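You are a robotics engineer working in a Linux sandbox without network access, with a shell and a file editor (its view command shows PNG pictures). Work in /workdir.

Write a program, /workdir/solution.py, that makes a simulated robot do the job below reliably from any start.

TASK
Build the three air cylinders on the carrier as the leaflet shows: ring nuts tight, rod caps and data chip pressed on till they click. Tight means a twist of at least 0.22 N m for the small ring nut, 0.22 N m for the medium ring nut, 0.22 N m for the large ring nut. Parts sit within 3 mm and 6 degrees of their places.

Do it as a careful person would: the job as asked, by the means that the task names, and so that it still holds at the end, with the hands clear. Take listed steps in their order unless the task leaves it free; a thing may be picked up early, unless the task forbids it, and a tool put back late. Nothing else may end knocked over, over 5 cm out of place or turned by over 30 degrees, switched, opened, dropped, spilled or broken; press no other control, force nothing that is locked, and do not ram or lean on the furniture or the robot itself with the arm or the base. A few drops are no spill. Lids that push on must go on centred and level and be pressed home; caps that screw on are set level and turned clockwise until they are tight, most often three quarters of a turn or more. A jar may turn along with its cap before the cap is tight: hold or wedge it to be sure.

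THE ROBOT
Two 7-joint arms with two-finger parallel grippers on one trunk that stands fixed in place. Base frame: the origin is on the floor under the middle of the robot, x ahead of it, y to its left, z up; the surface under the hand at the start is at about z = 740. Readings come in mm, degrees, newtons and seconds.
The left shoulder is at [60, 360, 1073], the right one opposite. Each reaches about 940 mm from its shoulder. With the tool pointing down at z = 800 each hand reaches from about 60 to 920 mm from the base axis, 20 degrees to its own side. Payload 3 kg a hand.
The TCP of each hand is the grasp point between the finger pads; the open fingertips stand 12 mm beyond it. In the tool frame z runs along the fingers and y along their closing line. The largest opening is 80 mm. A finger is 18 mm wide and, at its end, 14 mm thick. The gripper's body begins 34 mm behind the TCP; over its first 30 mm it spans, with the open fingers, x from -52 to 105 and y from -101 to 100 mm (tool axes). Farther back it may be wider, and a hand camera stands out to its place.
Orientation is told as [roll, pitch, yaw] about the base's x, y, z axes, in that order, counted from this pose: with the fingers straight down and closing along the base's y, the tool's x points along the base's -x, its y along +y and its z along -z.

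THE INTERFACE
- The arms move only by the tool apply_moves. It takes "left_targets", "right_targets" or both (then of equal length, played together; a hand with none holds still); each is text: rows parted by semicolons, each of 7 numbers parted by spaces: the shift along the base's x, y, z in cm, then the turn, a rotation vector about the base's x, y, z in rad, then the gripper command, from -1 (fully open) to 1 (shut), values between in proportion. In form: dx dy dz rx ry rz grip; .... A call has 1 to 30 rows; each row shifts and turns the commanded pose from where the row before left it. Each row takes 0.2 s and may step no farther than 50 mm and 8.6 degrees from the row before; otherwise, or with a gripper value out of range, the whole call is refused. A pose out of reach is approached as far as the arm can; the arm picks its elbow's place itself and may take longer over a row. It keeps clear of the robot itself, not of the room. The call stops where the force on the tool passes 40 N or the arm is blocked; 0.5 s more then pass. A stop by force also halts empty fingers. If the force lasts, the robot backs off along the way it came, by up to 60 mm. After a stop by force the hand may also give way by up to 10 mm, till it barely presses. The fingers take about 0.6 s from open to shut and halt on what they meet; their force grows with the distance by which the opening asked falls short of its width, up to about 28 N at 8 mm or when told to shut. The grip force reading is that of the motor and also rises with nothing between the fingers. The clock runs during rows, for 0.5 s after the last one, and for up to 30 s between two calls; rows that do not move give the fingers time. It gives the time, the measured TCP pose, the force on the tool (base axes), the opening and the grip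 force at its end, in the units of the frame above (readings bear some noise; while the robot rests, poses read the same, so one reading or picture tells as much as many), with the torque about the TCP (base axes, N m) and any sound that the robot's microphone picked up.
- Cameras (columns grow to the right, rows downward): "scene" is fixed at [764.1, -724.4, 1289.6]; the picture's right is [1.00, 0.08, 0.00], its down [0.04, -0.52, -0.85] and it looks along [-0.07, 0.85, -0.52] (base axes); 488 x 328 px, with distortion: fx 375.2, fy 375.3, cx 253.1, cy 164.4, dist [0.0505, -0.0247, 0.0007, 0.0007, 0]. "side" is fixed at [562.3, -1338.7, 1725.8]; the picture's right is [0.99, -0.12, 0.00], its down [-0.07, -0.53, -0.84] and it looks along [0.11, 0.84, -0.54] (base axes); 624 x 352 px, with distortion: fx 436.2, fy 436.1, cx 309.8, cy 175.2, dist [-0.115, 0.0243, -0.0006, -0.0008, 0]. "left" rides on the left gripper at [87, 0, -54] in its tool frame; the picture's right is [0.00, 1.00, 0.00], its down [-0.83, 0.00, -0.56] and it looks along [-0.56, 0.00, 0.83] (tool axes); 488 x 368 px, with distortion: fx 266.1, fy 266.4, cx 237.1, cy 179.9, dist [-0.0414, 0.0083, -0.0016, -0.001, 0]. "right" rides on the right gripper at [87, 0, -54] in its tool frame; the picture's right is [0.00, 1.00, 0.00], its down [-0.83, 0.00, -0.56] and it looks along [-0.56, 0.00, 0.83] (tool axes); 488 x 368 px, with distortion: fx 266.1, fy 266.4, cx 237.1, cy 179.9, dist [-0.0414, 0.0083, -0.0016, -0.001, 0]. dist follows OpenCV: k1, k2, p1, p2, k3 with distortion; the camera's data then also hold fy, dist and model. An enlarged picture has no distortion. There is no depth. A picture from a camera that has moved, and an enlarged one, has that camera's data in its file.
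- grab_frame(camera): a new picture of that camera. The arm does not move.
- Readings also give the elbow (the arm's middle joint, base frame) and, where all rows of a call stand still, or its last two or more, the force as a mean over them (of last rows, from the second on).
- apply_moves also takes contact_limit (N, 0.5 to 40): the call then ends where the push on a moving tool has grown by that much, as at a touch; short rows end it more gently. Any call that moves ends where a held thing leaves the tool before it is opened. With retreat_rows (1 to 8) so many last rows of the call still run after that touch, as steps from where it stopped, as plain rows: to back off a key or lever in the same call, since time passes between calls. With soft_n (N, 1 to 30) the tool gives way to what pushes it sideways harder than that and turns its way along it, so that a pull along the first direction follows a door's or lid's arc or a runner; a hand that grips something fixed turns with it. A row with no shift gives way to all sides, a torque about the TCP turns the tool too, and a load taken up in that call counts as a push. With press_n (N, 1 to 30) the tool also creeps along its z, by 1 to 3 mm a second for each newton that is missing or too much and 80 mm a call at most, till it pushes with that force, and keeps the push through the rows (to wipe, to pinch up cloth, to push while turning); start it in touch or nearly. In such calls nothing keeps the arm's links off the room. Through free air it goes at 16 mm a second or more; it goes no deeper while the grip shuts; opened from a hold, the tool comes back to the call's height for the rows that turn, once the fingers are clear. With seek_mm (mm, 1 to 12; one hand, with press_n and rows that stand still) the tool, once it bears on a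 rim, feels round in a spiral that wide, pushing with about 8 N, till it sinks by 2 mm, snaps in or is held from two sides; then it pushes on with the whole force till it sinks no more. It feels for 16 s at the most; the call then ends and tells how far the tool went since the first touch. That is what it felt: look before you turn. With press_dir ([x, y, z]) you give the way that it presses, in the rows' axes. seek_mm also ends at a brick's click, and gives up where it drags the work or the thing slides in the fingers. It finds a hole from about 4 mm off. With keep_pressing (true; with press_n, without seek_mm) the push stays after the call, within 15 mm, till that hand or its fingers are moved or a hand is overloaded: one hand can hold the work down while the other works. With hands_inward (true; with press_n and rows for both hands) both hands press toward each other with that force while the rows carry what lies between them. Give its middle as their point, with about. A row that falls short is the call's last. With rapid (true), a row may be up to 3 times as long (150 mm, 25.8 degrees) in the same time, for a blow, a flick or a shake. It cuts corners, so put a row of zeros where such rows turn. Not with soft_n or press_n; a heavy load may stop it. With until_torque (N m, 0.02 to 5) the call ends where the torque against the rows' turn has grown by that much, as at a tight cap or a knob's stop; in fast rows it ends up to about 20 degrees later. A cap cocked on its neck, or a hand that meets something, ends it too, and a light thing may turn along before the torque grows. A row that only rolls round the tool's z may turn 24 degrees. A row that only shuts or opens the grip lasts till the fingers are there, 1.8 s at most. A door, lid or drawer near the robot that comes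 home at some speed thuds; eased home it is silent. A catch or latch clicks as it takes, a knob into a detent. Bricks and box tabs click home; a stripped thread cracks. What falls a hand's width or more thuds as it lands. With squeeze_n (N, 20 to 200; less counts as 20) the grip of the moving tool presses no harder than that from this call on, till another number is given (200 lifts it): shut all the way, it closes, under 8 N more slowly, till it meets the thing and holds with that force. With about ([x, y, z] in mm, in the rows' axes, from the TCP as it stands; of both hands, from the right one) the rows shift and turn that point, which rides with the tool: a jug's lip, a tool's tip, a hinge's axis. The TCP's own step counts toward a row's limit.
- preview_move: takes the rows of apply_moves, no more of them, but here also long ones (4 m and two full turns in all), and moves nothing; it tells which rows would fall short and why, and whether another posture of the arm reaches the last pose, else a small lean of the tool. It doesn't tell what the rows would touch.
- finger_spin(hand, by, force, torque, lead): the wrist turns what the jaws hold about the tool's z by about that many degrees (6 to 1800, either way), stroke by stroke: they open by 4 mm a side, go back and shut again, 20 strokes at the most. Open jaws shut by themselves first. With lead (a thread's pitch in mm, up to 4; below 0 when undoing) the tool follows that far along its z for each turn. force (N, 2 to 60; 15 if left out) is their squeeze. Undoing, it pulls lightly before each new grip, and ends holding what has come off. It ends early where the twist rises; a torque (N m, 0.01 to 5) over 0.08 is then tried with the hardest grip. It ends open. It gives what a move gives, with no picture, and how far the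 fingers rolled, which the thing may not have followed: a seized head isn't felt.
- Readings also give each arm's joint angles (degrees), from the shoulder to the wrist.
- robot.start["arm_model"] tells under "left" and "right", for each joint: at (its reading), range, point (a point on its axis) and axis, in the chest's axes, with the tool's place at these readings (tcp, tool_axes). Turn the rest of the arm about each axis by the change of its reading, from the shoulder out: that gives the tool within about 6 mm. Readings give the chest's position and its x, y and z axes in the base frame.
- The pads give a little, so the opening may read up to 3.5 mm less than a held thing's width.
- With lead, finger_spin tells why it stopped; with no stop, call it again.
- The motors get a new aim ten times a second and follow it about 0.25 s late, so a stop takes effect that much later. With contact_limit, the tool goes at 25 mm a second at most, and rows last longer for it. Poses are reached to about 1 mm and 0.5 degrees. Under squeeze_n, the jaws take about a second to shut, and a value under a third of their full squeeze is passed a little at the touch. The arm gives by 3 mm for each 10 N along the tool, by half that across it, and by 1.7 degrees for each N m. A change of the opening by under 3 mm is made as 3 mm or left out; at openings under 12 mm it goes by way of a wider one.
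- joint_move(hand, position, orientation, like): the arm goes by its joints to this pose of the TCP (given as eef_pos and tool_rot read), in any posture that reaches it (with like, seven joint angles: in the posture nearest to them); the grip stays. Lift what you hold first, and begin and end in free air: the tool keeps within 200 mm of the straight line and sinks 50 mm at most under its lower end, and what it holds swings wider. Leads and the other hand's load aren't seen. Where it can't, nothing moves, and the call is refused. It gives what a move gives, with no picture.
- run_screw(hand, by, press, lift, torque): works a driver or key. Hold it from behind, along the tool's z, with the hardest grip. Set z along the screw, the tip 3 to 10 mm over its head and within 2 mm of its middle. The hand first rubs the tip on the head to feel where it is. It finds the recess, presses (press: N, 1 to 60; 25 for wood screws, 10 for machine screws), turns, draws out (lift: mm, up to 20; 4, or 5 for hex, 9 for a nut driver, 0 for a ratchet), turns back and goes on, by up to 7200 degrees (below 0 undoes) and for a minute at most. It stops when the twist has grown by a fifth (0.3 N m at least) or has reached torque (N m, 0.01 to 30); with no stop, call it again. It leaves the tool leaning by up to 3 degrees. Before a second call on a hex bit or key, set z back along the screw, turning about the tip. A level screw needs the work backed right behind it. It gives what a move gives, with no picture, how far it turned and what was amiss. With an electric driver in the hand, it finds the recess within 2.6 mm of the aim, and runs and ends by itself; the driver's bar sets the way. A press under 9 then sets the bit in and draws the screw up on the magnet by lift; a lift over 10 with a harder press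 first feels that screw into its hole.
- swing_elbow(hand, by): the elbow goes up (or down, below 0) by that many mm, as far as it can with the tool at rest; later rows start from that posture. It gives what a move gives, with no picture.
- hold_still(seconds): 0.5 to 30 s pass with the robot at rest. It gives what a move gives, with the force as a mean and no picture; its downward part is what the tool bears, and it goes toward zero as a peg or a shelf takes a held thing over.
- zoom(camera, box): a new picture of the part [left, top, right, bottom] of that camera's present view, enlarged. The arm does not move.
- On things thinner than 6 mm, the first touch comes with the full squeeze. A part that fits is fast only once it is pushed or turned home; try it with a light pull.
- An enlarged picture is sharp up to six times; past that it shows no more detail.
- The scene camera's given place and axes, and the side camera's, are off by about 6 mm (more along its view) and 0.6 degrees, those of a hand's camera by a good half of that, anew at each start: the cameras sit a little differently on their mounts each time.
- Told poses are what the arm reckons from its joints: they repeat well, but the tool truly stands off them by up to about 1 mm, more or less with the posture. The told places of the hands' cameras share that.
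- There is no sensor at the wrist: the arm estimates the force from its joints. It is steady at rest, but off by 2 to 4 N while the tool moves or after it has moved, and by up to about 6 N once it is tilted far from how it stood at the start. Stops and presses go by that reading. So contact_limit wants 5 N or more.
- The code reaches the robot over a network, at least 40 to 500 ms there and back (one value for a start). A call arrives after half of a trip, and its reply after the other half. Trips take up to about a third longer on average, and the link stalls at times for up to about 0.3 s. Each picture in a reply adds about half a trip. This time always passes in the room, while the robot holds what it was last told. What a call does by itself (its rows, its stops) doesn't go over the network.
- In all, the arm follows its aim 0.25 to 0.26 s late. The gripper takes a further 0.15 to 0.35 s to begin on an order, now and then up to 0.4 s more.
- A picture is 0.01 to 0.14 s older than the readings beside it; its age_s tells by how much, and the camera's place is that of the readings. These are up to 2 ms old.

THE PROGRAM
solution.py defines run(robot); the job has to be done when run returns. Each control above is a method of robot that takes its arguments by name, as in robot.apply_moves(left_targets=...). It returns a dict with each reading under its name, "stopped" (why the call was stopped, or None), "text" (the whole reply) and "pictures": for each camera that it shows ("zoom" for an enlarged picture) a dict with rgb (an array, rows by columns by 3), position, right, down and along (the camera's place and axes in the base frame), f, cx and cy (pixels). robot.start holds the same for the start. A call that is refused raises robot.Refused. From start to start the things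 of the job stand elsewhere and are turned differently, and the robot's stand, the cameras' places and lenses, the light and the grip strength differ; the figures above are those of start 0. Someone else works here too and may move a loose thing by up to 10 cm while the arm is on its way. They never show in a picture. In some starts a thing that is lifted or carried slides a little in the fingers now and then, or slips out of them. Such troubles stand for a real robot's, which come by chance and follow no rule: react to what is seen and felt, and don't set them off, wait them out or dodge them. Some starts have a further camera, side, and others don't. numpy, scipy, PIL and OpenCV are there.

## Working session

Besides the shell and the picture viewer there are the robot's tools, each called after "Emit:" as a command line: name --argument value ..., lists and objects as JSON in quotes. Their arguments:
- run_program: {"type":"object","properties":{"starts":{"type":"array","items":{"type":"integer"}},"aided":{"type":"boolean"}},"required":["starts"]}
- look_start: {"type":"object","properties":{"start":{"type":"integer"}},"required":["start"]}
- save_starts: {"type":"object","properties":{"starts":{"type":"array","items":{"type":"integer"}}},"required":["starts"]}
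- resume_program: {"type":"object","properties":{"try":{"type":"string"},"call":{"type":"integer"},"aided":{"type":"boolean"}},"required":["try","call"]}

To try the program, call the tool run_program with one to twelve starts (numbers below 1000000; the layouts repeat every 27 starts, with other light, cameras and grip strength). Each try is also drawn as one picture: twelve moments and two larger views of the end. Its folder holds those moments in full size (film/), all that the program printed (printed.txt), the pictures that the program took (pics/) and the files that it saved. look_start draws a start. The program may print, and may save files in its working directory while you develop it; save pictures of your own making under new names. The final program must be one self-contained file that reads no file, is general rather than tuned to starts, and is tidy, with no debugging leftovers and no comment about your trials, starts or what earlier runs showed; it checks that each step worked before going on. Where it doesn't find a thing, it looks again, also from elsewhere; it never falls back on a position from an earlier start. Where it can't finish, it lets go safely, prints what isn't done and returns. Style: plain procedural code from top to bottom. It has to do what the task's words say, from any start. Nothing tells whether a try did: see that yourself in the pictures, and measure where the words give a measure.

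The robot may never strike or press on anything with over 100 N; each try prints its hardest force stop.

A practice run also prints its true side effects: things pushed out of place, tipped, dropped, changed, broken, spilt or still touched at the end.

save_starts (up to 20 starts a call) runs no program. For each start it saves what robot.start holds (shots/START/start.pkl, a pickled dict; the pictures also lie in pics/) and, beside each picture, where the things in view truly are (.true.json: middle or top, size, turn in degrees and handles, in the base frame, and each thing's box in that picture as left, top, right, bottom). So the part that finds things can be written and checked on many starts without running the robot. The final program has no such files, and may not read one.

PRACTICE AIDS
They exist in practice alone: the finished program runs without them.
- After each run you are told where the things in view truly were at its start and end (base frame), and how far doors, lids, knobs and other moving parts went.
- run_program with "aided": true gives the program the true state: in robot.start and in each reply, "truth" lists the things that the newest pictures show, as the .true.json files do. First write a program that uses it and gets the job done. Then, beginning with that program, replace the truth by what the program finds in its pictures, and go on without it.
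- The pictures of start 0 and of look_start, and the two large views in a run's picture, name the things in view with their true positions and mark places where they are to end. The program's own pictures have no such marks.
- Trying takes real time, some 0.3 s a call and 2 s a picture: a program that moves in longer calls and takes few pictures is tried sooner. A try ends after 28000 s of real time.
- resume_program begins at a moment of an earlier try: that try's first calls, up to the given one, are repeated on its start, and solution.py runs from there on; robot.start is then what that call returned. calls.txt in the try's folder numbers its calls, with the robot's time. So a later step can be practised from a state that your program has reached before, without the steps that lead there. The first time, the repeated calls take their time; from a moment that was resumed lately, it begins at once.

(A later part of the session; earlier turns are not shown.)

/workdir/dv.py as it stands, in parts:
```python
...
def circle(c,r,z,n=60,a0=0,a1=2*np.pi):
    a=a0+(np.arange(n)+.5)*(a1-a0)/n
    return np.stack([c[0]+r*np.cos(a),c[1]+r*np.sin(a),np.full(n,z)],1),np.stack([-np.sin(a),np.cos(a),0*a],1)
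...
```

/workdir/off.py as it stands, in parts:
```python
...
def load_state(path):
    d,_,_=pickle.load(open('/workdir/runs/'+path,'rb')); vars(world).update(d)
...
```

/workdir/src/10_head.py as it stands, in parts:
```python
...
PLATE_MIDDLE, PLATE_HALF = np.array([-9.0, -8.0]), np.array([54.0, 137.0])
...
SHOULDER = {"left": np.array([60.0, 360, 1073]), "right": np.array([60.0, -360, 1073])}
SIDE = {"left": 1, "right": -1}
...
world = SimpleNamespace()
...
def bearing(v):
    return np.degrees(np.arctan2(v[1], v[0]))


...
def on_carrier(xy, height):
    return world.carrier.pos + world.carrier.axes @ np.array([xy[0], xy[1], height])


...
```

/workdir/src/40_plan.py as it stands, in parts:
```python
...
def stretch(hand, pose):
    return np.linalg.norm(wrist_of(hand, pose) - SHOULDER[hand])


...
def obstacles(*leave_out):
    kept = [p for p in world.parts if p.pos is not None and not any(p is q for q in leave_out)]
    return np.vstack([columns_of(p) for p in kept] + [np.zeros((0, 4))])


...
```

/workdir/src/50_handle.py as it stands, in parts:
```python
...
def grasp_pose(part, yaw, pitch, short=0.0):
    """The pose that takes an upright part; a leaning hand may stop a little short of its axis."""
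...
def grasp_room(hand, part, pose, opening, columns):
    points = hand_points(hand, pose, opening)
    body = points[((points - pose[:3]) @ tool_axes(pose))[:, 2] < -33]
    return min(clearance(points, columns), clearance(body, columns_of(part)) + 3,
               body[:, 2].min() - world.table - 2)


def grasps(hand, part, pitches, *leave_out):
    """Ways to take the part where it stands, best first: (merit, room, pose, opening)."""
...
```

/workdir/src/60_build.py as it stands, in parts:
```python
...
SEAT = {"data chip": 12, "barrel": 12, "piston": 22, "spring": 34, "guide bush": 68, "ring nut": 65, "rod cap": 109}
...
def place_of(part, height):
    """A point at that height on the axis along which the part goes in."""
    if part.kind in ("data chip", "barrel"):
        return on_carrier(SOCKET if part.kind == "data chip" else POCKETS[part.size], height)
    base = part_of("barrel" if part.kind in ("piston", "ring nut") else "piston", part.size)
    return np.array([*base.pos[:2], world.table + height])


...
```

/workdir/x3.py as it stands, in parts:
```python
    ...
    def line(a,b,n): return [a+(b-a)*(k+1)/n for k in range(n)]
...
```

```bash
cd /workdir && cat src/45_calib.py src/47_survey.py
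```

```text
# ---------------------------------------------------------------- calibrating the hand cameras

def pad_outline(opening):
    """The dark pads' lower and outer edges on the camera's side, in the tool's frame."""
    h = opening / 2
    return np.vstack([edge for s in (1, -1) for edge in (
        line_edge([7.5, s * (h + 1.5), 10.6], [7.5, s * (h + 8), 10.6], [0, 0, -1], BLACK, .5),
        line_edge([8.75, s * (h + 9.5), -3], [7.6, s * (h + 9.6), 9], [0, -s, 0], BLACK, 1))])


def solve_mount(views, pad_view):
    """How the camera sits, from views of the carrier and of the pads: (mount, carrier, support)."""
    carrier, told = world.carrier, world.mount[pad_view.hand]
    rows, seen, yaws = [], [], []
    for view in views:
        pos, axes, support = fit_part(carrier, [view], (6, 6, 5, .01, .01, .6), pivot=middle(carrier))
        if support > .5:
            rows.append(np.hstack([-view.tool, np.eye(3)]))
            seen.append(pos - carrier.pos)
            yaws.append(bearing(axes[:, 0]))
    if len(rows) < 3:
        return None, None, 0.0
    first = np.linalg.lstsq(np.vstack(rows + [np.diag([.02] * 5 + [.2])]), np.concatenate(seen + [np.zeros(6)]),
                            rcond=None)[0]

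    def placed(x):
        return carrier.pos + x[6:9], about_z(x[9])

    def carrier_target(view):
        def pixels_for(x, points):
            return project(view, placed(x)[0] + points @ placed(x)[1].T, mounted(view, x))
        return (colour_planes(view, .7), pixels_per_mm(view, carrier.pos),
                lambda x: outline(carrier, *placed(x), view), pixels_for)

    def pad_pixels(x, points):
        return project(pad_view, pad_view.tcp + (points + [0, x[10], 0]) @ pad_view.tool.T, mounted(pad_view, x))

    prior = np.array([*told, 0, 0, 0, np.median(yaws), 0])
    x = prior + np.array([*first[:3], 0, 0, 0, *first[3:], 0, 0])
    spread = np.array([4, 4, 4, .6, .6, .6, 30, 30, 5, 5, 1])
    targets = [carrier_target(view) for view in views]
    x, _ = refine(targets, x, np.concatenate([x[:3], prior[3:]]), spread, (2.0, 1.2))
    pad_edges, pad_planes = pad_outline(pad_view.opening), colour_planes(pad_view, .7)
    rise = np.arange(-12, 12.1, .4)[:, None] * np.array([0, 0, -1, 0, 0, 0, 0, 0, 1, 0, 0])
    pixel_sets = np.stack([pad_pixels(x + r, pad_edges[:, :3]) for r in rise], 1)
    x = x + rise[edge_scores(colour_planes(pad_view, 2.0), pad_edges, lambda p: pad_pixels(x, p), pixel_sets, 20).argmax()]
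    targets.append((pad_planes, pixels_per_mm(pad_view, pad_view.tcp), lambda x: pad_edges, pad_pixels))
    x, support = refine(targets, x, prior, spread, (1.5, 1.0, .7, .6))
    return x[:6], make_fixture("carrier", placed(x)[0], x[9]), support


def calibrate(hand):
    """Looks at the carrier from three sides and works out how the hand's camera sits."""
    side, views = SIDE[hand], []
    world.opening[hand] = 44.0
    offset = np.array([-35.0, 0]) if hand == "left" else np.array([-85.0, -85])
    for yaw in (0, 65 * side, -65 * side):
        pose = within_reach(hand, np.array([*on_carrier(offset, 145), yaw, 0]))
        travel(hand, pose)
        spots = ([-12, 45], [0, -50]) if hand == "left" else ([-5, -45],)
        views += [look_at(hand, on_carrier(xy, POCKET_TOP), 62) for xy in spots]
        if yaw == 0:
            pad_view = look_at(hand, pose[:3] - 5 * UP, 32)
    mount, carrier, support = solve_mount(views, pad_view)
    if support < .6:
        raise Trouble(f"the {hand} camera could not be calibrated on the carrier")
    world.mount[hand], world.carrier, world.table = mount, carrier, carrier.pos[2]


# ---------------------------------------------------------------- finding things

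def table_spots(xs, ys, step):
    x, y = np.meshgrid(np.arange(*xs, step), np.arange(*ys, step))
    return np.stack([x.ravel(), y.ravel(), np.full(x.size, world.table)], 1)


def open_picture(view):
    """1 where the picture shows the table's scene, 0 where the fingers cover it."""
    mask = np.ones(view.rgb.shape[:2], np.float32)
    for low, high in finger_boxes(view.opening):
        corners = box_surface(np.array(low) - 1.5, np.array(high) + 1.5, 99)
        pixels = project(view, view.tcp + corners @ view.tool.T).astype(np.int32)
        cv2.fillConvexPoly(mask, cv2.convexHull(pixels), 0)
    return cv2.copyMakeBorder(mask[2:-2, 2:-2], 2, 2, 2, 2, cv2.BORDER_CONSTANT, value=0)


def scan(view, edges, eye, spots, yaws, gap):
    """How well the view bears the edges out at each spot, turned there by its yaw."""
    across = unit(np.cross(edges[:, 3:6], edges[:, :3] - eye))
    across *= np.where((across * edges[:, 6:9]).sum(1) < 0, -gap, gap)[:, None]
    pairs = np.stack([edges[:, :3] + across, edges[:, :3] - across], 1).astype(np.float32)
    planes, mask = colour_planes(view, .5), open_picture(view)
    contrast = .3 * np.percentile(planes[..., BRIGHT], 70)
    scores, keep = np.zeros(len(spots)), np.arange(len(spots))
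    for stride in (max(1, len(edges) // 11), 1):
        colours = edges[::stride, 9]
        x, y, z = np.moveaxis(pairs[::stride, :, None], -1, 0)
        for some in np.array_split(keep, 1 + len(keep) * len(colours) // 150000):
            c, s = np.cos(np.radians(yaws[some])), np.sin(np.radians(yaws[some]))
            pixels = project(view, np.stack([x * c - y * s, x * s + y * c, z + 0 * c], -1) + spots[some])
            values = pick_plane(planes, pixels, colours)
            step = (values[:, 0] - values[:, 1]) / contrast
            step = np.where(colours[:, None] == EITHER, np.abs(step), step)
            scores[some] = (np.tanh(step) * sample(mask, pixels[:, 0])).mean(0)
        if stride > 1:
            keep = np.argsort(-scores)[:max(1500, len(spots) // 25)]
            scores[:] = 0
    return scores


def find_fixture(kind, views, xs, step):
    """The carrier or the leaflet, or None if the views do not show it."""
    spots, turns = table_spots(xs, (-300, 550), step), np.arange(-30, 31, step / 2)
    spots, yaws = np.repeat(spots, len(turns), 0), np.tile(turns, len(spots))
    thing, eye = make_fixture(kind, spots[0], 0), np.array([-300.0, 0, 330])
    scores = sum(scan(view, shown_edges(thing, eye, 4), eye, spots, yaws, .5 * step) for view in views)
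    thing = make_fixture(kind, spots[scores.argmax()], yaws[scores.argmax()])
    thing.pos, thing.axes, support = fit_part(thing, views, (5, 5, .01, .01, .01, 2))
    return thing if scores.max() > .25 and support > .4 else None


def proposals(view, part, spots):
    """The likeliest places of an upright part in a view: (score, place)."""
    stand_in, eye = make_part(part.kind, part.size), np.array([220.0, 0, 330])
    stand_in.foot = 0.0
    edges = own_outline(stand_in, eye, 4.0 if part.radius > 14 else 2.5)
    scores = scan(view, edges, eye, spots, bearing((view.eye - spots).T), 1.2 if part.kind == "piston" else 2.0)
    found = []
    for _ in range(3):
        best = scores.argmax()
        found.append((scores[best], spots[best]))
        scores[np.linalg.norm(spots - spots[best], axis=1) < 22] = 0
    return found


def recognise(view, part, place):
    """Tries the part near that place in a close-up: (support, pos, axes)."""
    spots = table_spots(place[0] + np.array([-24, 25]), place[1] + np.array([-24, 25]), 1.5)
    trial = make_part(part.kind, part.size)
    trial.name, trial.pos = part.name, proposals(view, part, spots)[0][1]
    pos, axes, support = fit_part(trial, [view], (1.2, 1.2, .01, .01, .01, 23 if part.foot else .01))
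    return support, pos, axes


def missing():
    return [part for part in world.parts if part.pos is None]


def open_spots(view):
    """Places on the table that the view shows and where a loose part may stand."""
    spots = table_spots((500, 1020), (-420, 720), 2.5)
    spots = spots[in_picture(view, project(view, spots))]
    back = (spots - world.leaflet.pos) @ world.leaflet.axes[:, 0]
    sight = view.eye + (spots - view.eye) * np.array([.55, .7, .85, 1])[:, None, None]
    covered = (back > -5) & (leaflet_gap(sight.reshape(-1, 3)).reshape(4, -1) < 8).any(0)
    return spots[~covered & (carrier_gap(spots) > 6)]


def find_parts(hand):
    """Looks for the missing parts from where the hand is."""
    view = grab(hand)
    spots = open_spots(view)
    ranked = [(score, part, place) for part in missing() for score, place in proposals(view, part, spots)]
    for score, part, place in sorted(ranked, key=lambda r: -r[0]):
        known = obstacles()
        taken = (np.hypot(*(known[:, :2] - place[:2]).T) < known[:, 2] + .5 * part.radius).any()
        if score < (.08 if part.kind == "piston" else .2) or part.pos is not None or taken:
            continue
        close = look_at(hand, place + part.height / 2 * UP, max(part.radius + .35 * part.height + 14, 42))
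        dark = (BLACK, EITHER)
        rivals = [p for p in world.parts if not p.fitted and all(p is not held for held in world.held.values())
                  and (p.colour == part.colour or p.colour in dark and part.colour in dark)]
        (support, pos, axes), winner = max(((recognise(close, p, place), p) for p in rivals), key=lambda r: r[0][0])
        if support > (.82 if winner.kind == "rod cap" or winner.pos is not None else .7):
            winner.pos, winner.axes = pos, axes


def look_out(hand, x, y, yaw=0.0):
    world.opening[hand] = 80.0
    travel(hand, within_reach(hand, np.array([x, y, world.table + 270, yaw, 0])))


def search(lookouts=LOOKOUTS):
    """Looks round the table from one place after another until every part is found."""
    for hand, x, y, yaw in lookouts:
        if missing():
            park(OTHER[hand])
            look_out(hand, x, y, yaw)
            find_parts(hand)
    if missing():
        raise Trouble(f"the {missing()[0].name} is nowhere to be seen")


def find_again(part):
    """Looks for a lost part, first round the place where it was last."""
    x, y, _ = part.pos
    part.pos, part.axes, part.fitted = None, np.eye(3), False
    hand = "left" if y > -20 else "right"
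    for lifted in SIDE:
        pose = aim_of(lifted)
        if pose[2] < world.table + 150:
            move(lifted, within_reach(lifted, raised(pose, world.table + 150 - pose[2])))
    near = [(hand, max(x - back, 470), y + aside, yaw) for back, aside, yaw in ((100, 0, 0), (60, 80, -40), (60, -80, 40))]
    search(near + list(LOOKOUTS))


def survey():
    """Finds the carrier, calibrates both cameras on it, and finds the leaflet and the parts."""
    world.carrier = find_fixture("carrier", [grab("left")], (600, 920), 4.0)
    for x, y in ((600, 200), (640, 60), (640, 380)):
        if world.carrier is None:
            send("right", leg(aim_of("right"), parking("right")))
            send("left", leg(aim_of("left"), np.array([x, y, world.table + 270, 0, 0])))
            world.carrier = find_fixture("carrier", [grab("left")], (600, 920), 4.0)
    if world.carrier is None:
        raise Trouble("the carrier is nowhere to be seen")
    park("left")
    calibrate("right")
    look_out("right", 590, -130)
    calibrate("left")
    views = [grab("right")]
    for x, y in ((600, 300), (680, 170), (680, 420)):
        if world.leaflet is None:
            look_out("left", x, y)
            views.append(grab("left"))
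            world.leaflet = find_fixture("leaflet", views, (760, 1100), 6.0)
    if world.leaflet is None:
        raise Trouble("the leaflet is nowhere to be seen")
    find_parts("right")
    find_parts("left")
    search()
    world.front = min(part.pos[0] for part in world.parts)
```

```bash
cd /workdir && cat src/50_handle.py src/60_build.py src/90_run.py
```

```text
# ---------------------------------------------------------------- taking and setting down parts

def grasp_pose(part, yaw, pitch, short=0.0):
    """The pose that takes an upright part; a leaning hand may stop a little short of its axis."""
    slant, sign = np.radians(abs(pitch)), np.sign(pitch)
    tip = 12.2 * np.cos(slant) + 9 * np.sin(slant)
    floor = {"guide bush": 10.8, "rod cap": 3.0, "ring nut": 3.0, "data chip": 3.0}.get(part.kind, 0)
    height = max(part.hold - 12.2 + min(tip, 12.2) - (3 if pitch else 0), floor + tip)
    aside = about_z(yaw)[:, 0] * sign * (3 * np.sin(slant) + short)
    return np.array([*(part.pos - aside + height * UP), yaw, pitch])


def grasp_room(hand, part, pose, opening, columns):
    points = hand_points(hand, pose, opening)
    body = points[((points - pose[:3]) @ tool_axes(pose))[:, 2] < -33]
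    return min(clearance(points, columns), clearance(body, columns_of(part)) + 3,
               body[:, 2].min() - world.table - 2)


def grasps(hand, part, pitches, *leave_out):
    """Ways to take the part where it stands, best first: (merit, room, pose, opening)."""
    columns, found = obstacles(part, *leave_out), []
    ahead = bearing(part.pos - SHOULDER[hand])
    for pitch in pitches:
        for wound in np.arange(-190, 100, 10):
            pose = grasp_pose(part, ahead + SIDE[hand] * wound, pitch)
            if pitch and not reachable(hand, pose, 708):
                pose = grasp_pose(part, pose[3], pitch, 5.0)
            if reachable(hand, pose) and (not pitch or pitch * np.cos(np.radians(wound)) > 0):
                for play in (16, 9):
                    opening = min(80.0, part.width + play)
                    room = grasp_room(hand, part, pose, opening, columns)
                    merit = (min(room, 12) + min(room, 25) / 10 - abs(wound) / 60 - abs(pitch) / 8 - (16 - play) / 3
                             - max(0.0, stretch(hand, pose) - 705) / 3)
                    found.append((merit, room, pose, opening))
                    if room > 12:
                        break
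    return sorted((g for g in found if g[1] > 2), key=lambda g: -g[0])


def close_up(hand, part, margin):
    return look_at(hand, middle(part), part.radius + part.height * .35 + margin + 4)


def spot_part(hand, part, spread=(3, 3, .01, .01, .01, 23)):
    """Looks at a part from where the hand is and corrects its place. Gives whether it is there."""
    spread = np.array(spread, float)
    spread[5] = spread[5] if part.foot else .01
    pos, axes, support = fit_part(part, [close_up(hand, part, 2.5 * spread[0])], spread)
    if support > .45:
        part.pos, part.axes = pos, axes
    return support > .45


def check_grip(hand, part):
    """Looks how the part sits in the fingers."""
    tcp, tool = tool_of(hand)
    part.pos, part.axes = tcp + tool @ part.grip[0], tool @ part.grip[1]
    view, best = close_up(hand, part, 8), (None, None, 0.0)
    for spread in ((1.5, .7, 1.5, .3, 2, 1.5), (3, .7, 5, .3, 7, 3)):
        spread = (*spread[:5], spread[5] if part.foot else .01)
        fit = fit_part(part, [view], spread, tool, tcp + 3 * tool[:, 2])
        best = fit if fit[2] > best[2] + .05 else best
        if best[2] > .75:
            break
    if best[2] > .4:
        part.pos, part.axes = best[:2]
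        part.grip = ((part.pos - tcp) @ tool, tool.T @ part.axes)
    return best[2] > .4


def pick(hand, part, pose, opening):
    """Takes the part with the planned grasp."""
    world.opening[hand] = opening
    above = max(25.0, part.pos[2] + part.height + 28 - pose[2])
    travel(hand, raised(pose, above))
    planned = part.pos.copy()
    if not spot_part(hand, part):
        raise Lost(part, "is not where it was")
    pose = pose + np.array([*(part.pos - planned), 0, 0])
    blocked = move(hand, raised(pose, above - 5), pose, step=5, contact_limit=10)
    if not blocked or pose_of(hand)[2] < pose[2] + 1.5:
        set_fingers(hand, 0)
    if world.opening[hand] or not part.width - 5 < opening_of(hand) < part.width + 3:
        set_fingers(hand, opening)
        move(hand, raised(pose, above), step=15)
        raise Lost(part, "did not come between the fingers")
    spot_part(hand, part, (.8, .8, .01, .01, .01, 1.5))
    tcp, tool = tool_of(hand)
    part.grip = ((part.pos - tcp) @ tool, tool.T @ part.axes)
    world.held[hand] = part
    move(hand, raised(aim_of(hand), 15), step=8)
    check_grip(hand, part)


def pose_for(part, pos, yaw):
    """The hand's pose at that yaw which holds the part upright at pos."""
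    lean = part.grip[1][:, 2]
    pose = np.array([0, 0, 0, yaw, np.degrees(np.arctan2(-lean[0], -lean[2]))])
    pose[4] *= abs(pose[4]) > 1.2
    pose[:3] = pos - tool_axes(pose) @ part.grip[0]
    return pose


def let_go(hand, part, play=10.0, rise=30.0):
    part.pos, part.axes = carried(pose_of(hand), part.grip)
    world.held[hand] = None
    set_fingers(hand, part.width + play)
    move(hand, raised(aim_of(hand), 8), raised(aim_of(hand), rise), step=15)


def free_spot(hand, part):
    """Where the hand can set its part down for the left hand to take it upright: (place, yaw)."""
    columns, table = obstacles(part), world.table
    x, y = np.meshgrid(np.arange(world.front, 800, 15.0), np.arange(-240, 600, 15.0))
    spots = np.stack([x.ravel(), y.ravel(), 0 * x.ravel() + table], 1)
    gaps = (np.hypot(spots[:, :1] - columns[:, 0], spots[:, 1:2] - columns[:, 1]) - columns[:, 2]).min(1)
    gaps = np.min([gaps, carrier_gap(spots) - 10, leaflet_gap(spots) - 40], 0) - part.radius
    far = np.max([np.linalg.norm(spots[:, :2] - SHOULDER[h][:2], axis=1) for h in ("left", hand)], 0)
    merit = np.minimum(gaps, 45) - np.linalg.norm(spots - part.pos, axis=1) / 40
    stand_in, best = make_part(part.kind, part.size), (0, None, None)
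    for index in [i for i in np.argsort(-merit) if gaps[i] > 12 and far[i] < 770][:60:3]:
        stand_in.pos = spots[index]
        taking = max((g[1] for g in grasps("left", stand_in, [0], part)), default=0)
        for yaw in aim_of(hand)[3] + np.array([0, 20, -20, 40, -40, 60, -60, 90, -90]):
            pose = pose_for(part, stand_in.pos, yaw)
            if reachable(hand, pose):
                room = min(taking, grasp_room(hand, stand_in, pose, part.width + 10, columns))
                if room > 8:
                    return stand_in.pos, yaw
                best = max(best, (room, stand_in.pos, yaw), key=lambda b: b[0])
    if best[0] < 3:
        raise Trouble(f"there is no room to set the {part.name} down")
    return best[1:]


def set_down(hand, part):
    place, yaw = free_spot(hand, part)
    travel(hand, pose_for(part, place + 14 * UP, yaw))
    check_grip(hand, part)
    move(hand, pose_for(part, place + 5 * UP, yaw), pose_for(part, place - 1.0 * UP, yaw), step=2.5, contact_limit=8)
    let_go(hand, part)
    part.pos[2] = place[2]
    part.axes = about_z(bearing(part.axes[:, 0]))


def fetch(part):
    """Ends with the left hand holding the part upright."""
    upright = grasps("left", part, [0])
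    if not upright or upright[0][1] < 5:
        leans = [0, 12, -12, 22, -22, 32, -32, 42, -42]
        ways = [(g, hand) for hand in SIDE if np.linalg.norm((part.pos - SHOULDER[hand])[:2]) < 930
                for g in grasps(hand, part, leans)[:1]]
        if not ways:
            raise Trouble(f"neither hand can get at the {part.name}")
        (_, _, pose, opening), hand = max(ways, key=lambda way: way[0][0])
        if hand == "right" or pose[4]:
            park("left" if hand == "right" else "right")
            pick(hand, part, pose, opening)
            set_down(hand, part)
            upright = grasps("left", part, [0])
    park("right")
    pick("left", part, *upright[0][2:])


# ---------------------------------------------------------------- fitting the parts

# Heights of a part's foot over the table: where it first meets the work, and where it sits.
ENTRY = {"data chip": 18, "barrel": 20, "piston": 74, "spring": 118, "guide bush": 118, "ring nut": 118, "rod cap": 118}
SEAT = {"data chip": 12, "barrel": 12, "piston": 22, "spring": 34, "guide bush": 68, "ring nut": 65, "rod cap": 109}
THREAD_START, THREAD_PITCH = 69.6, 1.5
TWISTS = (.34, .34, .34, .3, .3, .26, .26)


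def part_of(kind, size):
    return next(part for part in world.parts if (part.kind, part.size) == (kind, size))


def place_of(part, height):
    """A point at that height on the axis along which the part goes in."""
    if part.kind in ("data chip", "barrel"):
        return on_carrier(SOCKET if part.kind == "data chip" else POCKETS[part.size], height)
    base = part_of("barrel" if part.kind in ("piston", "ring nut") else "piston", part.size)
    return np.array([*base.pos[:2], world.table + height])


def fitting_pose(part, height):
    """The left hand's pose that has the part on its axis, with its foot at that height."""
    yaw = bearing(world.carrier.axes[:, 0])
    if part.foot:
        yaw = wrap(yaw - bearing((TOOL_DOWN @ part.grip[1])[:, 0]) + 10, 90) - 10
    return pose_for(part, place_of(part, height), yaw)


def foot_of(part):
    return carried(pose_of("left"), part.grip)[0]


def line_up(part):
    """Brings the held part just over its place."""
    entry = ENTRY[part.kind]
    travel("left", fitting_pose(part, entry + 12))
    if not check_grip("left", part):
        raise Trouble(f"the {part.name} sits askew in the fingers")
    goal = fitting_pose(part, entry + 5)
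    move("left", goal, step=4)
    for height in (3.5, 2.5):
        error = (place_of(part, 0) - foot_of(part))[:2]
        if np.linalg.norm(error) < .55:
            break
        goal = aim_of("left") + np.array([*(.8 * error), world.table + entry + height - foot_of(part)[2], 0, 0])
        move("left", goal)


def lower(part, height, limit=9):
    """Lowers the held part's foot to that height. Gives by how much it has stopped short."""
    start = aim_of("left")
    way = foot_of(part)[2] - world.table - height
    slow = min(way, 10.0)
    poses = leg(start, raised(start, -slow), 2.5)
    if way > slow:
        poses += leg(poses[-1], raised(start, -way), 5)
    send("left", poses + poses[-1:], contact_limit=limit)
    return foot_of(part)[2] - world.table - height


def insert(part, height, short_by):
    """Lowers the held part to that height; where it sticks, lifts it, looks and aims anew."""
    for attempt in range(4):
        line_up(part)
        if lower(part, height) < short_by:
            return
        if attempt:
            send("left", [aim_of("left")] * 4, press_n=9, seek_mm=4)
            if lower(part, height) < short_by:
                return
        move("left", raised(aim_of("left"), world.table + ENTRY[part.kind] + 12 - foot_of(part)[2]), step=8)
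    raise Trouble(f"the {part.name} does not go in")


def clicked():
    return any("snap" in sound or "click" in sound for sound in world.heard)


def press_home(part):
    """Presses the held part on, harder each time, until it clicks."""
    for force in (15, 22, 30):
        if not clicked():
            send("left", [aim_of("left")] * 8, press_n=force)
    if not clicked():
        raise Trouble(f"the {part.name} does not click on")


def settle(part, height):
    part.pos, part.axes, part.fitted = place_of(part, height), world.carrier.axes, True


def height_of(part):
    """Looks at a part on its axis. Gives its foot's height, or None if it is not seen there."""
    pos, axes, support = fit_part(part, [close_up("left", part, 6)], (.5, .5, 2, .01, .01, .01))
    return pos[2] - world.table if support > .45 else None


def spin(by, torque):
    """Turns the nut; the hand sinks along, but stays clear of the rods. Gives whether it met the twist."""
    lead = np.clip((pose_of("left")[2] - world.table - 86.5) / 3, .5, THREAD_PITCH)
    reply = world.robot.finger_spin(hand="left", by=by, force=15, torque=torque, lead=float(lead * np.sign(by)))
    take_reply("left", reply, True)
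    world.opening["left"] = opening_of("left")
    return "twist" in (reply["stopped"] or "")


def tighten(part):
    """Screws the nut down until it lies on its seat and a further go finds it tight at once."""
    seat, height = SEAT[part.kind], THREAD_START
    world.held["left"] = None
    for twist in TWISTS:
        turns = (height - seat) / THREAD_PITCH if height > seat + 1.5 else 0
        tight = spin(min(round(360 * turns) + 150, 1500), twist)
        rolled = world.reply["fingers rolled"]
        settle(part, seat + 1 if tight else height - 1)
        height = height_of(part)
        if height is None:
            raise Lost(part, "is not on its thread")
        if tight and height > seat + 2.5:
            spin(-360, 2 * twist)
            world.held["left"] = None
        elif tight and not turns and rolled < 40:
            return
    raise Trouble(f"the {part.name} does not get tight")


def check_fitted(part):
    """Looks whether a released part sits in its place, if need be from other sides."""
    seat, first = SEAT[part.kind], aim_of("left")
    for swing in (0, 40, -40):
        if swing:
            travel("left", np.array([*first[:2], world.table + 150, swing, 0]))
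        settle(part, seat)
        height = height_of(part)
        if height is not None and abs(height - seat) < 2.5:
            spot_part("left", part, (.8, .8, .01, .01, .01, .01))
            return
    raise Lost(part, "does not sit in its place")


def check_dropped(part, held_at):
    """Looks that a released spring has left the fingers and sunk into its barrel."""
    for height in (held_at, foot_of(part)[2] - world.table):
        settle(part, height)
        if height_of(part) is not None:
            raise Lost(part, "has not sunk into its barrel")
    settle(part, SEAT[part.kind])


def fit_in(part):
    """Takes a part from the table and fits it."""
    fetch(part)
    world.heard = []
    if part.kind == "spring":
        insert(part, 56, 2.5)
        let_go("left", part, 10, 40)
        check_dropped(part, 56)
        return
    if part.kind == "ring nut":
        insert(part, THREAD_START - 2, 4.5)
        tighten(part)
    elif part.kind in ("data chip", "rod cap"):
        insert(part, SEAT[part.kind] - 1, 5.5)
        press_home(part)
    else:
        insert(part, SEAT[part.kind] - .8, 2.8)
    let_go("left", part, 10, 22)
    check_fitted(part)


# ---------------------------------------------------------------- the whole job

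def begin(robot):
    world.robot, world.reply = robot, robot.start
    world.lens = {hand: robot.start["pictures"][hand] for hand in SIDE}
    world.mount = {hand: told_mount(world.lens[hand], hand) for hand in SIDE}
    world.opening = {hand: 80.0 for hand in SIDE}
    world.aim = {hand: tool_of(hand) for hand in SIDE}
    world.held = {hand: None for hand in SIDE}
    world.heard = []
    world.table, world.carrier, world.leaflet = 740.0, None, None
    world.parts = [make_part("data chip", 0)] + [make_part(kind, size) for kind in STEPS for size in range(3)]


def build(part):
    """Fits one part, and finds it again if it gets lost on the way."""
    for _ in range(6):
        try:
            return fit_in(part)
        except Lost as lost:
            print(f"{lost}; looking for it")
            find_again(lost.part)
    raise Trouble(f"the {part.name} got lost too often")


def withdraw():
    """Puts down whatever is held and takes both hands away from the work."""
    for hand in SIDE:
        try:
            if world.held[hand] is not None:
                set_down(hand, world.held[hand])
            if world.carrier is not None:
                park(hand)
        except (Trouble, world.robot.Refused) as trouble:
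            print(f"the {hand} hand could not withdraw: {trouble}")


def run(robot):
    begin(robot)
    done = 0
    try:
        survey()
        for part in world.parts:
            build(part)
            done += 1
    except (Trouble, robot.Refused) as trouble:
        print(f"stopped: {trouble}")
    withdraw()
    if done < len(world.parts):
        print("not done: " + ", ".join(part.name for part in world.parts[done:]))
    else:
        print("the three cylinders are built")
```

```bash
cd /workdir && cat dev.py xd.py x9.py off.py reach1.py last.sh mont.py lint.py; ls runs; du -sh runs; df -h . | tail -1; nproc; free -g
```

```text
# ---- development only
import pickle, time, os, sys
np.set_printoptions(precision=2,suppress=True,linewidth=200)
DEV=SimpleNamespace(n=0,calls=0,fits=[],truth={},was=set())
def P(name): return next(p for p in world.parts if p.name==name)
def st(h='left'):
    r=world.reply
    extra=' | '.join(l for l in r['text'].split('\n') if not l.startswith(('left_','right_','chest','time_s')) and 'joints allow' not in l)
    extra=extra.replace('the force on the tool changed by as much as was asked; the commanded pose now lies on the row\'s line, as far along as the tool got','touch')
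    return f"[{DEV.calls}] t={r['time_s']} {pose_of(h)} F={r[h+'_wrist_force']} M={r[h+'_moment']} w={r[h+'_grip_width']} gf={r[h+'_finger_force']} {extra}"
class Counter:
    def __init__(s,r): s._r=r; s.start=r.start; s.Refused=r.Refused
    def __getattr__(s,n):
        f=getattr(s._r,n)
        def g(**k):
            r=f(**k); DEV.calls+=1
            for t in r.get('truth',[]) if isinstance(r,dict) else []:
                c=np.array(t['centre'],float); old=DEV.truth.get(t['name']); DEV.truth[t['name']]=c
                held=any(p is not None and p.name==t['name'] for p in world.held.values())
                if old is not None and np.linalg.norm(c-old)>3 and not held and t['name'] not in DEV.was: print(f'!! [{DEV.calls}] moved',t['name'],old,'->',c,{k:v for k,v in t.items() if k not in('name','centre','box')})
                (DEV.was.add if held else DEV.was.discard)(t['name'])
            DEV.was|={p.name for p in world.held.values() if p is not None}
            if r.get('stopped') or 'heard' in r['text']: print(f'!  [{DEV.calls}]',str(r.get('stopped'))[:110],[l for l in r['text'].splitlines() if l.startswith('heard')])
            return r
        return g
def overlay(view,part,pos,axes):
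    im=np.ascontiguousarray(view.rgb[:,:,::-1])
    e=outline(part,pos,axes,view)
    for u,v in project(view,pos+e[:,:3]@axes.T): cv2.circle(im,(int(u*16),int(v*16)),12,(0,255,0),-1,cv2.LINE_AA,4)
    return im
_fit_part=fit_part
def fit_part(part,views,spread,frame=None,pivot=None):
    pos,axes,sup=_fit_part(part,views,spread,frame,pivot)
    if part.kind not in('carrier','leaflet') and getattr(DEV,'verbose',True):
        DEV.n+=1
        os.makedirs('fits',exist_ok=True)
        im=overlay(views[0],part,pos,axes); cv2.putText(im,f'{DEV.n} {part.name} {sup:.2f}',(4,28),0,.6,(0,255,255),2)
        cv2.imwrite(f'fits/{DEV.n:03d}.jpg',im)
        print(f'   fit {DEV.n} {part.name}{" (held)" if frame is not None else ""} sup={sup:.2f} pos={pos} d={pos-part.pos} tilt={np.degrees(axes[:2,2])} yaw={bearing(axes[:,0]):.1f}')
        if sup<.72: pickle.dump((part,[vars(v) for v in views],spread,frame,pivot,world.parts,(pos,axes,sup)),open(f'fits/{DEV.n:03d}.pkl','wb'))
    return pos,axes,sup
def save(tag):
    d={k:v for k,v in vars(world).items() if k not in('robot','reply')}
    pickle.dump((d,DEV.calls,DEV.n),open(f'state_{tag}.pkl','wb')); print(f'== state {tag} at call {DEV.calls}')
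def restore(robot,path):
    d,DEV.calls,DEV.n=pickle.load(open('/workdir/runs/'+path,'rb'))
    vars(world).update(d); world.robot=Counter(robot); world.reply=robot.start
def rel(part): return foot_of(part)-place_of(part,0)
def tr(word):
    for t in world.robot.grab_frame(camera='left').get('truth',[]):
        if word in t['name']: print('   T',t['name'],t['centre'],t['yaw'],t['tilt'],{k:v for k,v in t.items() if k not in('name','centre','yaw','tilt','size','foot_top_z')})
# ---- logging wrappers (development only)
def _wrap(name,after):
    f=globals()[name]
    def g(*a,**k):
        r=f(*a,**k); after(r,*a,**k); return r
    globals()[name]=g
def _surveyed(r):
    DEV.verbose=True
    print('survey',world.reply['time_s'],round(time.process_time()),world.carrier.pos,world.leaflet.pos,round(bearing(world.leaflet.axes[:,0])))
    for t in world.robot.start.get('truth',[]):
        d=P(t['name']).pos[:2]-t['centre'][:2]
        if np.linalg.norm(d)>3: print('  off',t['name'],d)
    save('survey')
_wrap('survey',_surveyed)
_wrap('line_up',lambda r,part:print('LINED',part.name,rel(part),part.grip[0],st()))
_wrap('lower',lambda r,part,h:print('LOW',round(r,1),rel(part),st()))
_wrap('press_home',lambda r,part:print('PRESSED',rel(part),st()))
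_wrap('spin',lambda r,*a:print('SPIN',a,st()))
_wrap('pick',lambda r,hand,part,*a:print('PICKED',hand,part.name,part.grip[0],st(hand)))
_wrap('set_down',lambda r,hand,part:print('SET',hand,part.name,part.pos))
_wrap('build',lambda r,part:save(part.name.replace(' ','_')))
_find_again=find_again
def find_again(part):
    print('!!! LOST',part.name,part.pos,st(),st('right')); save(f'lost{DEV.calls}')
    for t in world.robot.grab_frame(camera='scene').get('truth',[]):
        if t['name']==part.name or t.get('tilt'): print('   T',t)
    _find_again(part); print('FOUND',part.pos)
_run=run
def run(robot):
    DEV.verbose=False
    out=sys.stdout; sys.stdout=open('log.txt','w',buffering=1)
    try: _run(Counter(robot))
    finally:
        sys.stdout=out
        L=open('log.txt').read().splitlines()
        for l in [l for l in L if l.startswith(('!!','stopped','not done','the '))][-8:]: print(l[:170])
        print('cpu',round(time.process_time()))
def run(robot):
    begin(Counter(robot)); DEV.verbose=False
    survey(); save('survey')
    e=[np.linalg.norm(P(t['name']).pos[:2]-t['centre'][:2]) for t in robot.start.get('truth',[])]
    print(world.reply['time_s'],world.carrier.pos,'err',np.round([np.median(e),max(e)],1))
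import sys,pickle,json,glob,copy,time
exec(''.join(open(f).read() for f in sorted(glob.glob('/workdir/src/*.py'))))
np.set_printoptions(precision=2,suppress=True,linewidth=200)
def load_state(path):
    d,_,_=pickle.load(open('/workdir/runs/'+path,'rb')); vars(world).update(d)
def disk_view(path,hand,opening=44.):
    j=json.load(open(path[:-4]+'.json')); j['rgb']=cv2.imread(path)[:,:,::-1].copy()
    u,_,vt=np.linalg.svd(np.array([j['right'],j['down'],j['along']],float)); A=u@vt; e=np.array(j['position'],float)
    L=world.lens[hand]
    v=SimpleNamespace(rgb=j['rgb'],hand=hand,told=(e,A),f=np.array([j['f'],j.get('fy',j['f'])]),dist=j.get('dist'),centre=np.array([j['cx'],j['cy']])-.5,opening=opening)
    v.tool=A.T@L.told[1]@L.tool; v.tcp=e+A.T@L.told[1]@(L.tcp-L.told[0])
    v.eye,v.axes=mounted(v,world.mount[hand]); return v
def draw(view,pts,col=(0,255,0),im=None,scale=1):
    if im is None: im=cv2.resize(np.ascontiguousarray(view.rgb[:,:,::-1]),None,fx=scale,fy=scale,interpolation=cv2.INTER_CUBIC)
    for u,v in (project(view,pts)+.5)*scale-.5: cv2.circle(im,(int(u*16),int(v*16)),12,col,-1,cv2.LINE_AA,4)
    return im
exec(open('/workdir/off.py').read())
for f,name in (('018_start11/state_survey.pkl','data chip'),('018_start7/state_medium_rod_cap.pkl','large rod cap')):
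    load_state(f); part=next(p for p in world.parts if p.name==name)
    print(name,part.pos,'leaflet',world.leaflet.pos,bearing(world.leaflet.axes[:,0]),'gap',leaflet_gap(part.pos[None]),[round(np.linalg.norm((part.pos-SHOULDER[h])[:2])) for h in SIDE])
    for p in world.parts:
        if p is not part and np.linalg.norm((p.pos-part.pos)[:2])<170: print('   ',p.name,(p.pos-part.pos)[:2])
    for hand in SIDE:
        ahead=bearing(part.pos-SHOULDER[hand])
        for pitch in (0,22,32,-22,-32,-42,-52):
            o=[]
            for wound in np.arange(-190,100,10):
                pose=grasp_pose(part,ahead+SIDE[hand]*wound,pitch,5. if pitch else 0)
                if stretch(hand,pose)<730: o.append((wound,round(stretch(hand,pose)),round(grasp_room(hand,part,pose,part.width+9,obstacles(part)))))
            if o: print(hand,pitch,[tuple(int(v) for v in x) for x in sorted(o,key=lambda x:-x[2])[:4]])
#!/bin/bash
cd /workdir; d=$(ls -d runs/* | tail -${1:-1} | head -1); echo $d; date; cut -c1-${2:-250} $d/printed.txt
import sys, cv2, numpy as np
def mont(files, out, cols=3, scale=1.0, labels=None):
    ims=[cv2.imread(f) if isinstance(f,str) else f for f in files]
    ims=[cv2.resize(i,None,fx=scale,fy=scale,interpolation=cv2.INTER_AREA if scale<1 else cv2.INTER_CUBIC) for i in ims]
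    h=max(i.shape[0] for i in ims); w=max(i.shape[1] for i in ims)
    rows=(len(ims)+cols-1)//cols
    M=np.zeros((rows*h,cols*w,3),np.uint8)
    for k,i in enumerate(ims):
        r,c=divmod(k,cols); M[r*h:r*h+i.shape[0],c*w:c*w+i.shape[1]]=i
        t=labels[k] if labels else (files[k][-28:] if isinstance(files[k],str) else str(k))
        cv2.putText(M,t,(c*w+3,r*h+12),cv2.FONT_HERSHEY_SIMPLEX,0.4,(0,255,255),1)
    cv2.imwrite(out,M)
if __name__=='__main__':
    mont(sys.argv[4:],sys.argv[1],int(sys.argv[2]),float(sys.argv[3]))
import symtable,builtins,re,ast
src=open('/workdir/solution.py').read()
top=symtable.symtable(src,'s','exec')
defined={s.get_name() for s in top.get_symbols() if s.is_assigned() or s.is_imported() or s.is_namespace()}
used=set()
def walk(t):
    for s in t.get_symbols():
        if s.is_referenced() and (s.is_global() or t is top):
            used.add(s.get_name())
            if s.get_name() not in defined and not hasattr(builtins,s.get_name()): print('UNDEFINED',s.get_name(),'in',t.get_name())
    for c in t.get_children(): walk(c)
walk(top)
if 'development only' not in src:
    print('unused:',sorted(defined-used-{'run'}))
    print('long lines:',[i+1 for i,l in enumerate(src.splitlines()) if len(l)>120])
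sets=set(re.findall(r'world\.(\w+)',' '.join(ast.unparse(t) for n in ast.walk(ast.parse(src)) if isinstance(n,ast.Assign) for t in n.targets)))
print('world attrs never set:',set(re.findall(r'world\.(\w+)',src))-sets)
003_start7
004_start0
005_start0
006_start0
007_start0
008_start0
009_start0
010_start0
010_start1
010_start2
010_start3
011_start0
011_start1
011_start2
011_start3
011_start4
011_start5
012_start2
013_start2
014_start2
015_start2
016_start2
017_start0
017_start1
017_start10
017_start11
017_start12
017_start13
017_start14
017_start5
017_start6
017_start7
017_start8
017_start9
018_start0
018_start1
018_start10
018_start11
018_start12
018_start13
018_start14
018_start5
018_start6
018_start7
018_start8
018_start9
019_start6
020_start15
020_start16
020_start17
020_start18
020_start19
020_start20
020_start21
020_start22
020_start23
020_start24
020_start25
020_start26
1.7G	runs
/dev/vda        252G  3.1G   79G   4% /
2
               total        used        free      shared  buff/cache   available
Mem:               3           0           3           0           0           3
Swap:              0           0           0
```

View /workdir/start0/pics/000_scene.png

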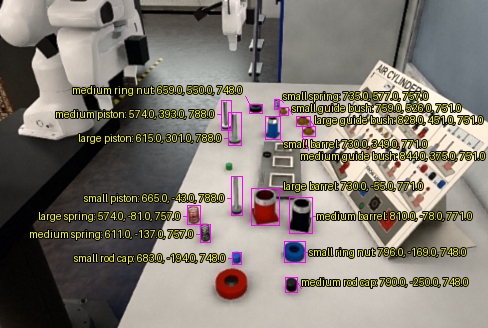

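```bash
cd /workdir && cat > seq1.py <<'EOF'
exec(open('/workdir/off.py').read())
import os
def state_of(k):
    for d in ('018','011','020'):
        f=f'{d}_start{k}/state_survey.pkl'
        if os.path.exists('/workdir/runs/'+f): return f
def best_any(part):
    out=[]
    for hand in SIDE:
        if np.linalg.norm((part.pos-SHOULDER[hand])[:2])>960: continue
        ahead=bearing(part.pos-SHOULDER[hand]); cols=obstacles(part)
        for pitch in (0,12,-12,22,-22,32,-32,42,-42,-52):
            for wound in np.arange(-205,111,7.5):
                for short in ((0,5.) if pitch else (0,)):
                    pose=grasp_pose(part,ahead+SIDE[hand]*wound,pitch,short)
                    if 330<stretch(hand,pose)<717:
                        out.append((round(grasp_room(hand,part,pose,part.width+9,cols),1),hand,pitch,wound,short,round(stretch(hand,pose)))); break
    return sorted(out,key=lambda o:-o[0])[:3]
if __name__=='__main__':
  for k in [int(a) for a in sys.argv[1:]]:
    load_state(state_of(k)); line=[]
    for part in world.parts:
        up=grasps('left',part,[0])
        if not up or up[0][1]<5:
            leans=[0,12,-12,22,-22,32,-32,42,-42]
            ways=[(g,hand) for hand in SIDE if np.linalg.norm((part.pos-SHOULDER[hand])[:2])<930 for g in grasps(hand,part,leans)[:1]]
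            if ways:
                g,hand=max(ways,key=lambda w:w[0][0])
                if g[1]<5 or g[2][4]: line.append(f'{part.name}:{hand[0]} p{g[2][4]:.0f} r{g[1]:.0f} s{stretch(hand,g[2]):.0f}')
                if g[1]<4: print('   ',k,part.name,part.pos,best_any(part))
            else:
                print('   ',k,'NONE',part.name,part.pos,best_any(part))
        part.pos,part.axes,part.fitted=place_of(part,SEAT[part.kind]),world.carrier.axes,True
    print(k,'; '.join(line),flush=True)
EOF
(time python3 seq1.py $(seq 0 2 26) > tmp/seqA.txt 2>&1 &) ; time python3 seq1.py $(seq 1 2 26) > tmp/seqB.txt 2>&1; sleep 20; cat tmp/seqA.txt tmp/seqB.txt
```

```text
0 medium barrel:r p12 r17 s679; large rod cap:l p-32 r24 s710
2 medium barrel:r p12 r15 s683; large guide bush:l p22 r27 s704; large rod cap:l p-42 r13 s711
4 data chip:l p22 r12 s500; small barrel:l p22 r19 s706; medium rod cap:r p12 r30 s675; large rod cap:l p12 r30 s683
6 medium barrel:r p12 r12 s703; small ring nut:r p22 r20 s698; medium rod cap:r p22 r19 s703
8 medium barrel:r p12 r21 s693; medium rod cap:r p12 r30 s704
10 medium barrel:r p12 r12 s678; small ring nut:r p-32 r24 s706; large rod cap:l p22 r19 s712
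12 medium barrel:r p22 r16 s697; large guide bush:l p12 r30 s677; medium rod cap:r p12 r30 s674; large rod cap:l p-32 r24 s706
14 large guide bush:l p22 r27 s692
16 medium barrel:r p32 r17 s706; large guide bush:l p22 r27 s711; medium rod cap:r p12 r30 s708
    18 NONE medium barrel [889.28  10.09 740.15] [(np.float64(17.3), 'left', -42, np.float64(-197.5), 5.0, 717), (np.float64(17.3), 'left', -42, np.float64(-190.0), 5.0, 715), (np.float64(17.3), 'left', -42, np.float64(-182.5), 5.0, 714)]
18 medium spring:r p22 r18 s698; small ring nut:r p12 r29 s698; medium rod cap:r p12 r30 s674
20 large rod cap:l p12 r30 s694
22 small barrel:l p12 r21 s700; large guide bush:l p22 r27 s695
24 medium barrel:r p12 r21 s691; small ring nut:r p22 r15 s708
26 small barrel:l p12 r21 s678; medium spring:r p32 r10 s666; large guide bush:l p22 r27 s711; medium rod cap:r p12 r30 s694
1 small ring nut:r p22 r20 s691; large rod cap:l p-32 r23 s705
3 small barrel:l p12 r21 s705; medium barrel:r p12 r18 s683; large guide bush:l p12 r30 s684; large rod cap:l p-42 r13 s711
5 small ring nut:r p-32 r16 s709
    7 NONE large rod cap [930.75 523.34 740.17] [(np.float64(4.5), 'left', -42, np.float64(-205.0), 5.0, 716), (np.float64(0.3), 'left', -52, np.float64(-205.0), 0, 715), (np.float64(-2.6), 'left', -52, np.float64(-197.5), 0, 713)]
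7 medium barrel:r p12 r21 s702
9 small ring nut:r p22 r20 s705
    11 NONE data chip [711.49 317.02 740.12] [(np.float64(3.4), 'left', -32, np.float64(-77.5), 0, 612), (np.float64(2.6), 'left', -42, np.float64(-85.0), 0, 611), (np.float64(2.6), 'left', -42, np.float64(-77.5), 0, 628)]
11 medium barrel:l p-42 r17 s705; large guide bush:l p12 r30 s704; small ring nut:r p12 r30 s675; medium rod cap:r p12 r30 s707
13 small barrel:l p12 r21 s694; small ring nut:r p22 r17 s711; large rod cap:l p12 r30 s699
15 medium barrel:r p32 r14 s698; small ring nut:r p-32 r24 s703; medium rod cap:r p12 r30 s674
17 small barrel:l p12 r21 s684; medium barrel:l p32 r14 s709; small ring nut:r p22 r20 s704
19 small ring nut:r p12 r25 s705
21 medium barrel:r p12 r13 s683; large guide bush:l p12 r28 s697; medium rod cap:r p22 r19 s693; large rod cap:l p-32 r24 s704
23 medium barrel:r p12 r17 s681; large guide bush:l p-32 r26 s703
25 medium barrel:r p12 r21 s702; small ring nut:r p12 r25 s706
real	0m50.515s
user	0m49.790s
sys	0m0.078s

real	0m58.752s
user	0m58.479s
sys	0m0.078s
```

```bash
cd /workdir && cat > map1.py <<'EOF'
exec(open('/workdir/seq1.py').read().split("if __name__")[0])
def plot(extra=(),fn='tmp/map.png'):
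    S=1.1; im=np.full((700,1300,3),255,np.uint8)
    px=lambda p:(int((750-p[1])*S),int((1100-p[0])*S))
    for x in range(500,1101,100): cv2.line(im,px((x,750)),px((x,-430)),(220,220,220)); cv2.putText(im,str(x),px((x,745)),0,.4,(0,0,0))
    for y in range(-400,701,100): cv2.line(im,px((1100,y)),px((470,y)),(220,220,220)); cv2.putText(im,str(y),px((470,y)),0,.4,(0,0,0))
    L=world.leaflet; c=[L.pos+L.axes@np.array(v) for v in ([0,-219,0],[0,219,0],[153,219,0],[153,-219,0])]
    cv2.polylines(im,[np.array([px(p) for p in c])],True,(0,120,200),2)
    c=[on_carrier(PLATE_MIDDLE+PLATE_HALF*np.array(s),0) for s in ([1,1],[1,-1],[-1,-1],[-1,1])]
    cv2.polylines(im,[np.array([px(p) for p in c])],True,(90,90,90),2)
    for p in world.parts:
        cv2.circle(im,px(p.pos),int(p.radius*S),(200,0,0),1); cv2.putText(im,p.name[0]+p.kind.split()[-1][:4],px(p.pos),0,.4,(0,0,200))
    for pts in extra:
        for q in pts:
            if q[2]<world.table+100: cv2.circle(im,px(q),1,(0,160,0),-1)
    cv2.imwrite(fn,im)
if __name__=='__main__':
    for k in sys.argv[1:]:
        load_state(state_of(int(k))); plot(fn=f'tmp/map{k}.png')
EOF
python3 map1.py 7 11 18 && python3 mont.py tmp/m.png 1 0.75 tmp/map7.png tmp/map11.png tmp/map18.png; ls runs/018_start7 runs/018_start7/pics | head -40
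```

```text
runs/018_start7:
calls.txt
film
film.png
fits
log.txt
pics
printed.txt
solution.py
state_data_chip.pkl
state_large_barrel.pkl
state_large_guide_bush.pkl
state_large_piston.pkl
state_large_ring_nut.pkl
state_large_spring.pkl
state_medium_barrel.pkl
state_medium_guide_bush.pkl
state_medium_piston.pkl
state_medium_ring_nut.pkl
state_medium_rod_cap.pkl
state_medium_spring.pkl
state_small_barrel.pkl
state_small_guide_bush.pkl
state_small_piston.pkl
state_small_ring_nut.pkl
state_small_rod_cap.pkl
state_small_spring.pkl
state_survey.pkl

runs/018_start7/pics:
000_left.json
000_left.png
000_right.json
000_right.png
000_scene.json
000_scene.png
000_side.json
000_side.png
001_left.json
001_left.png
```

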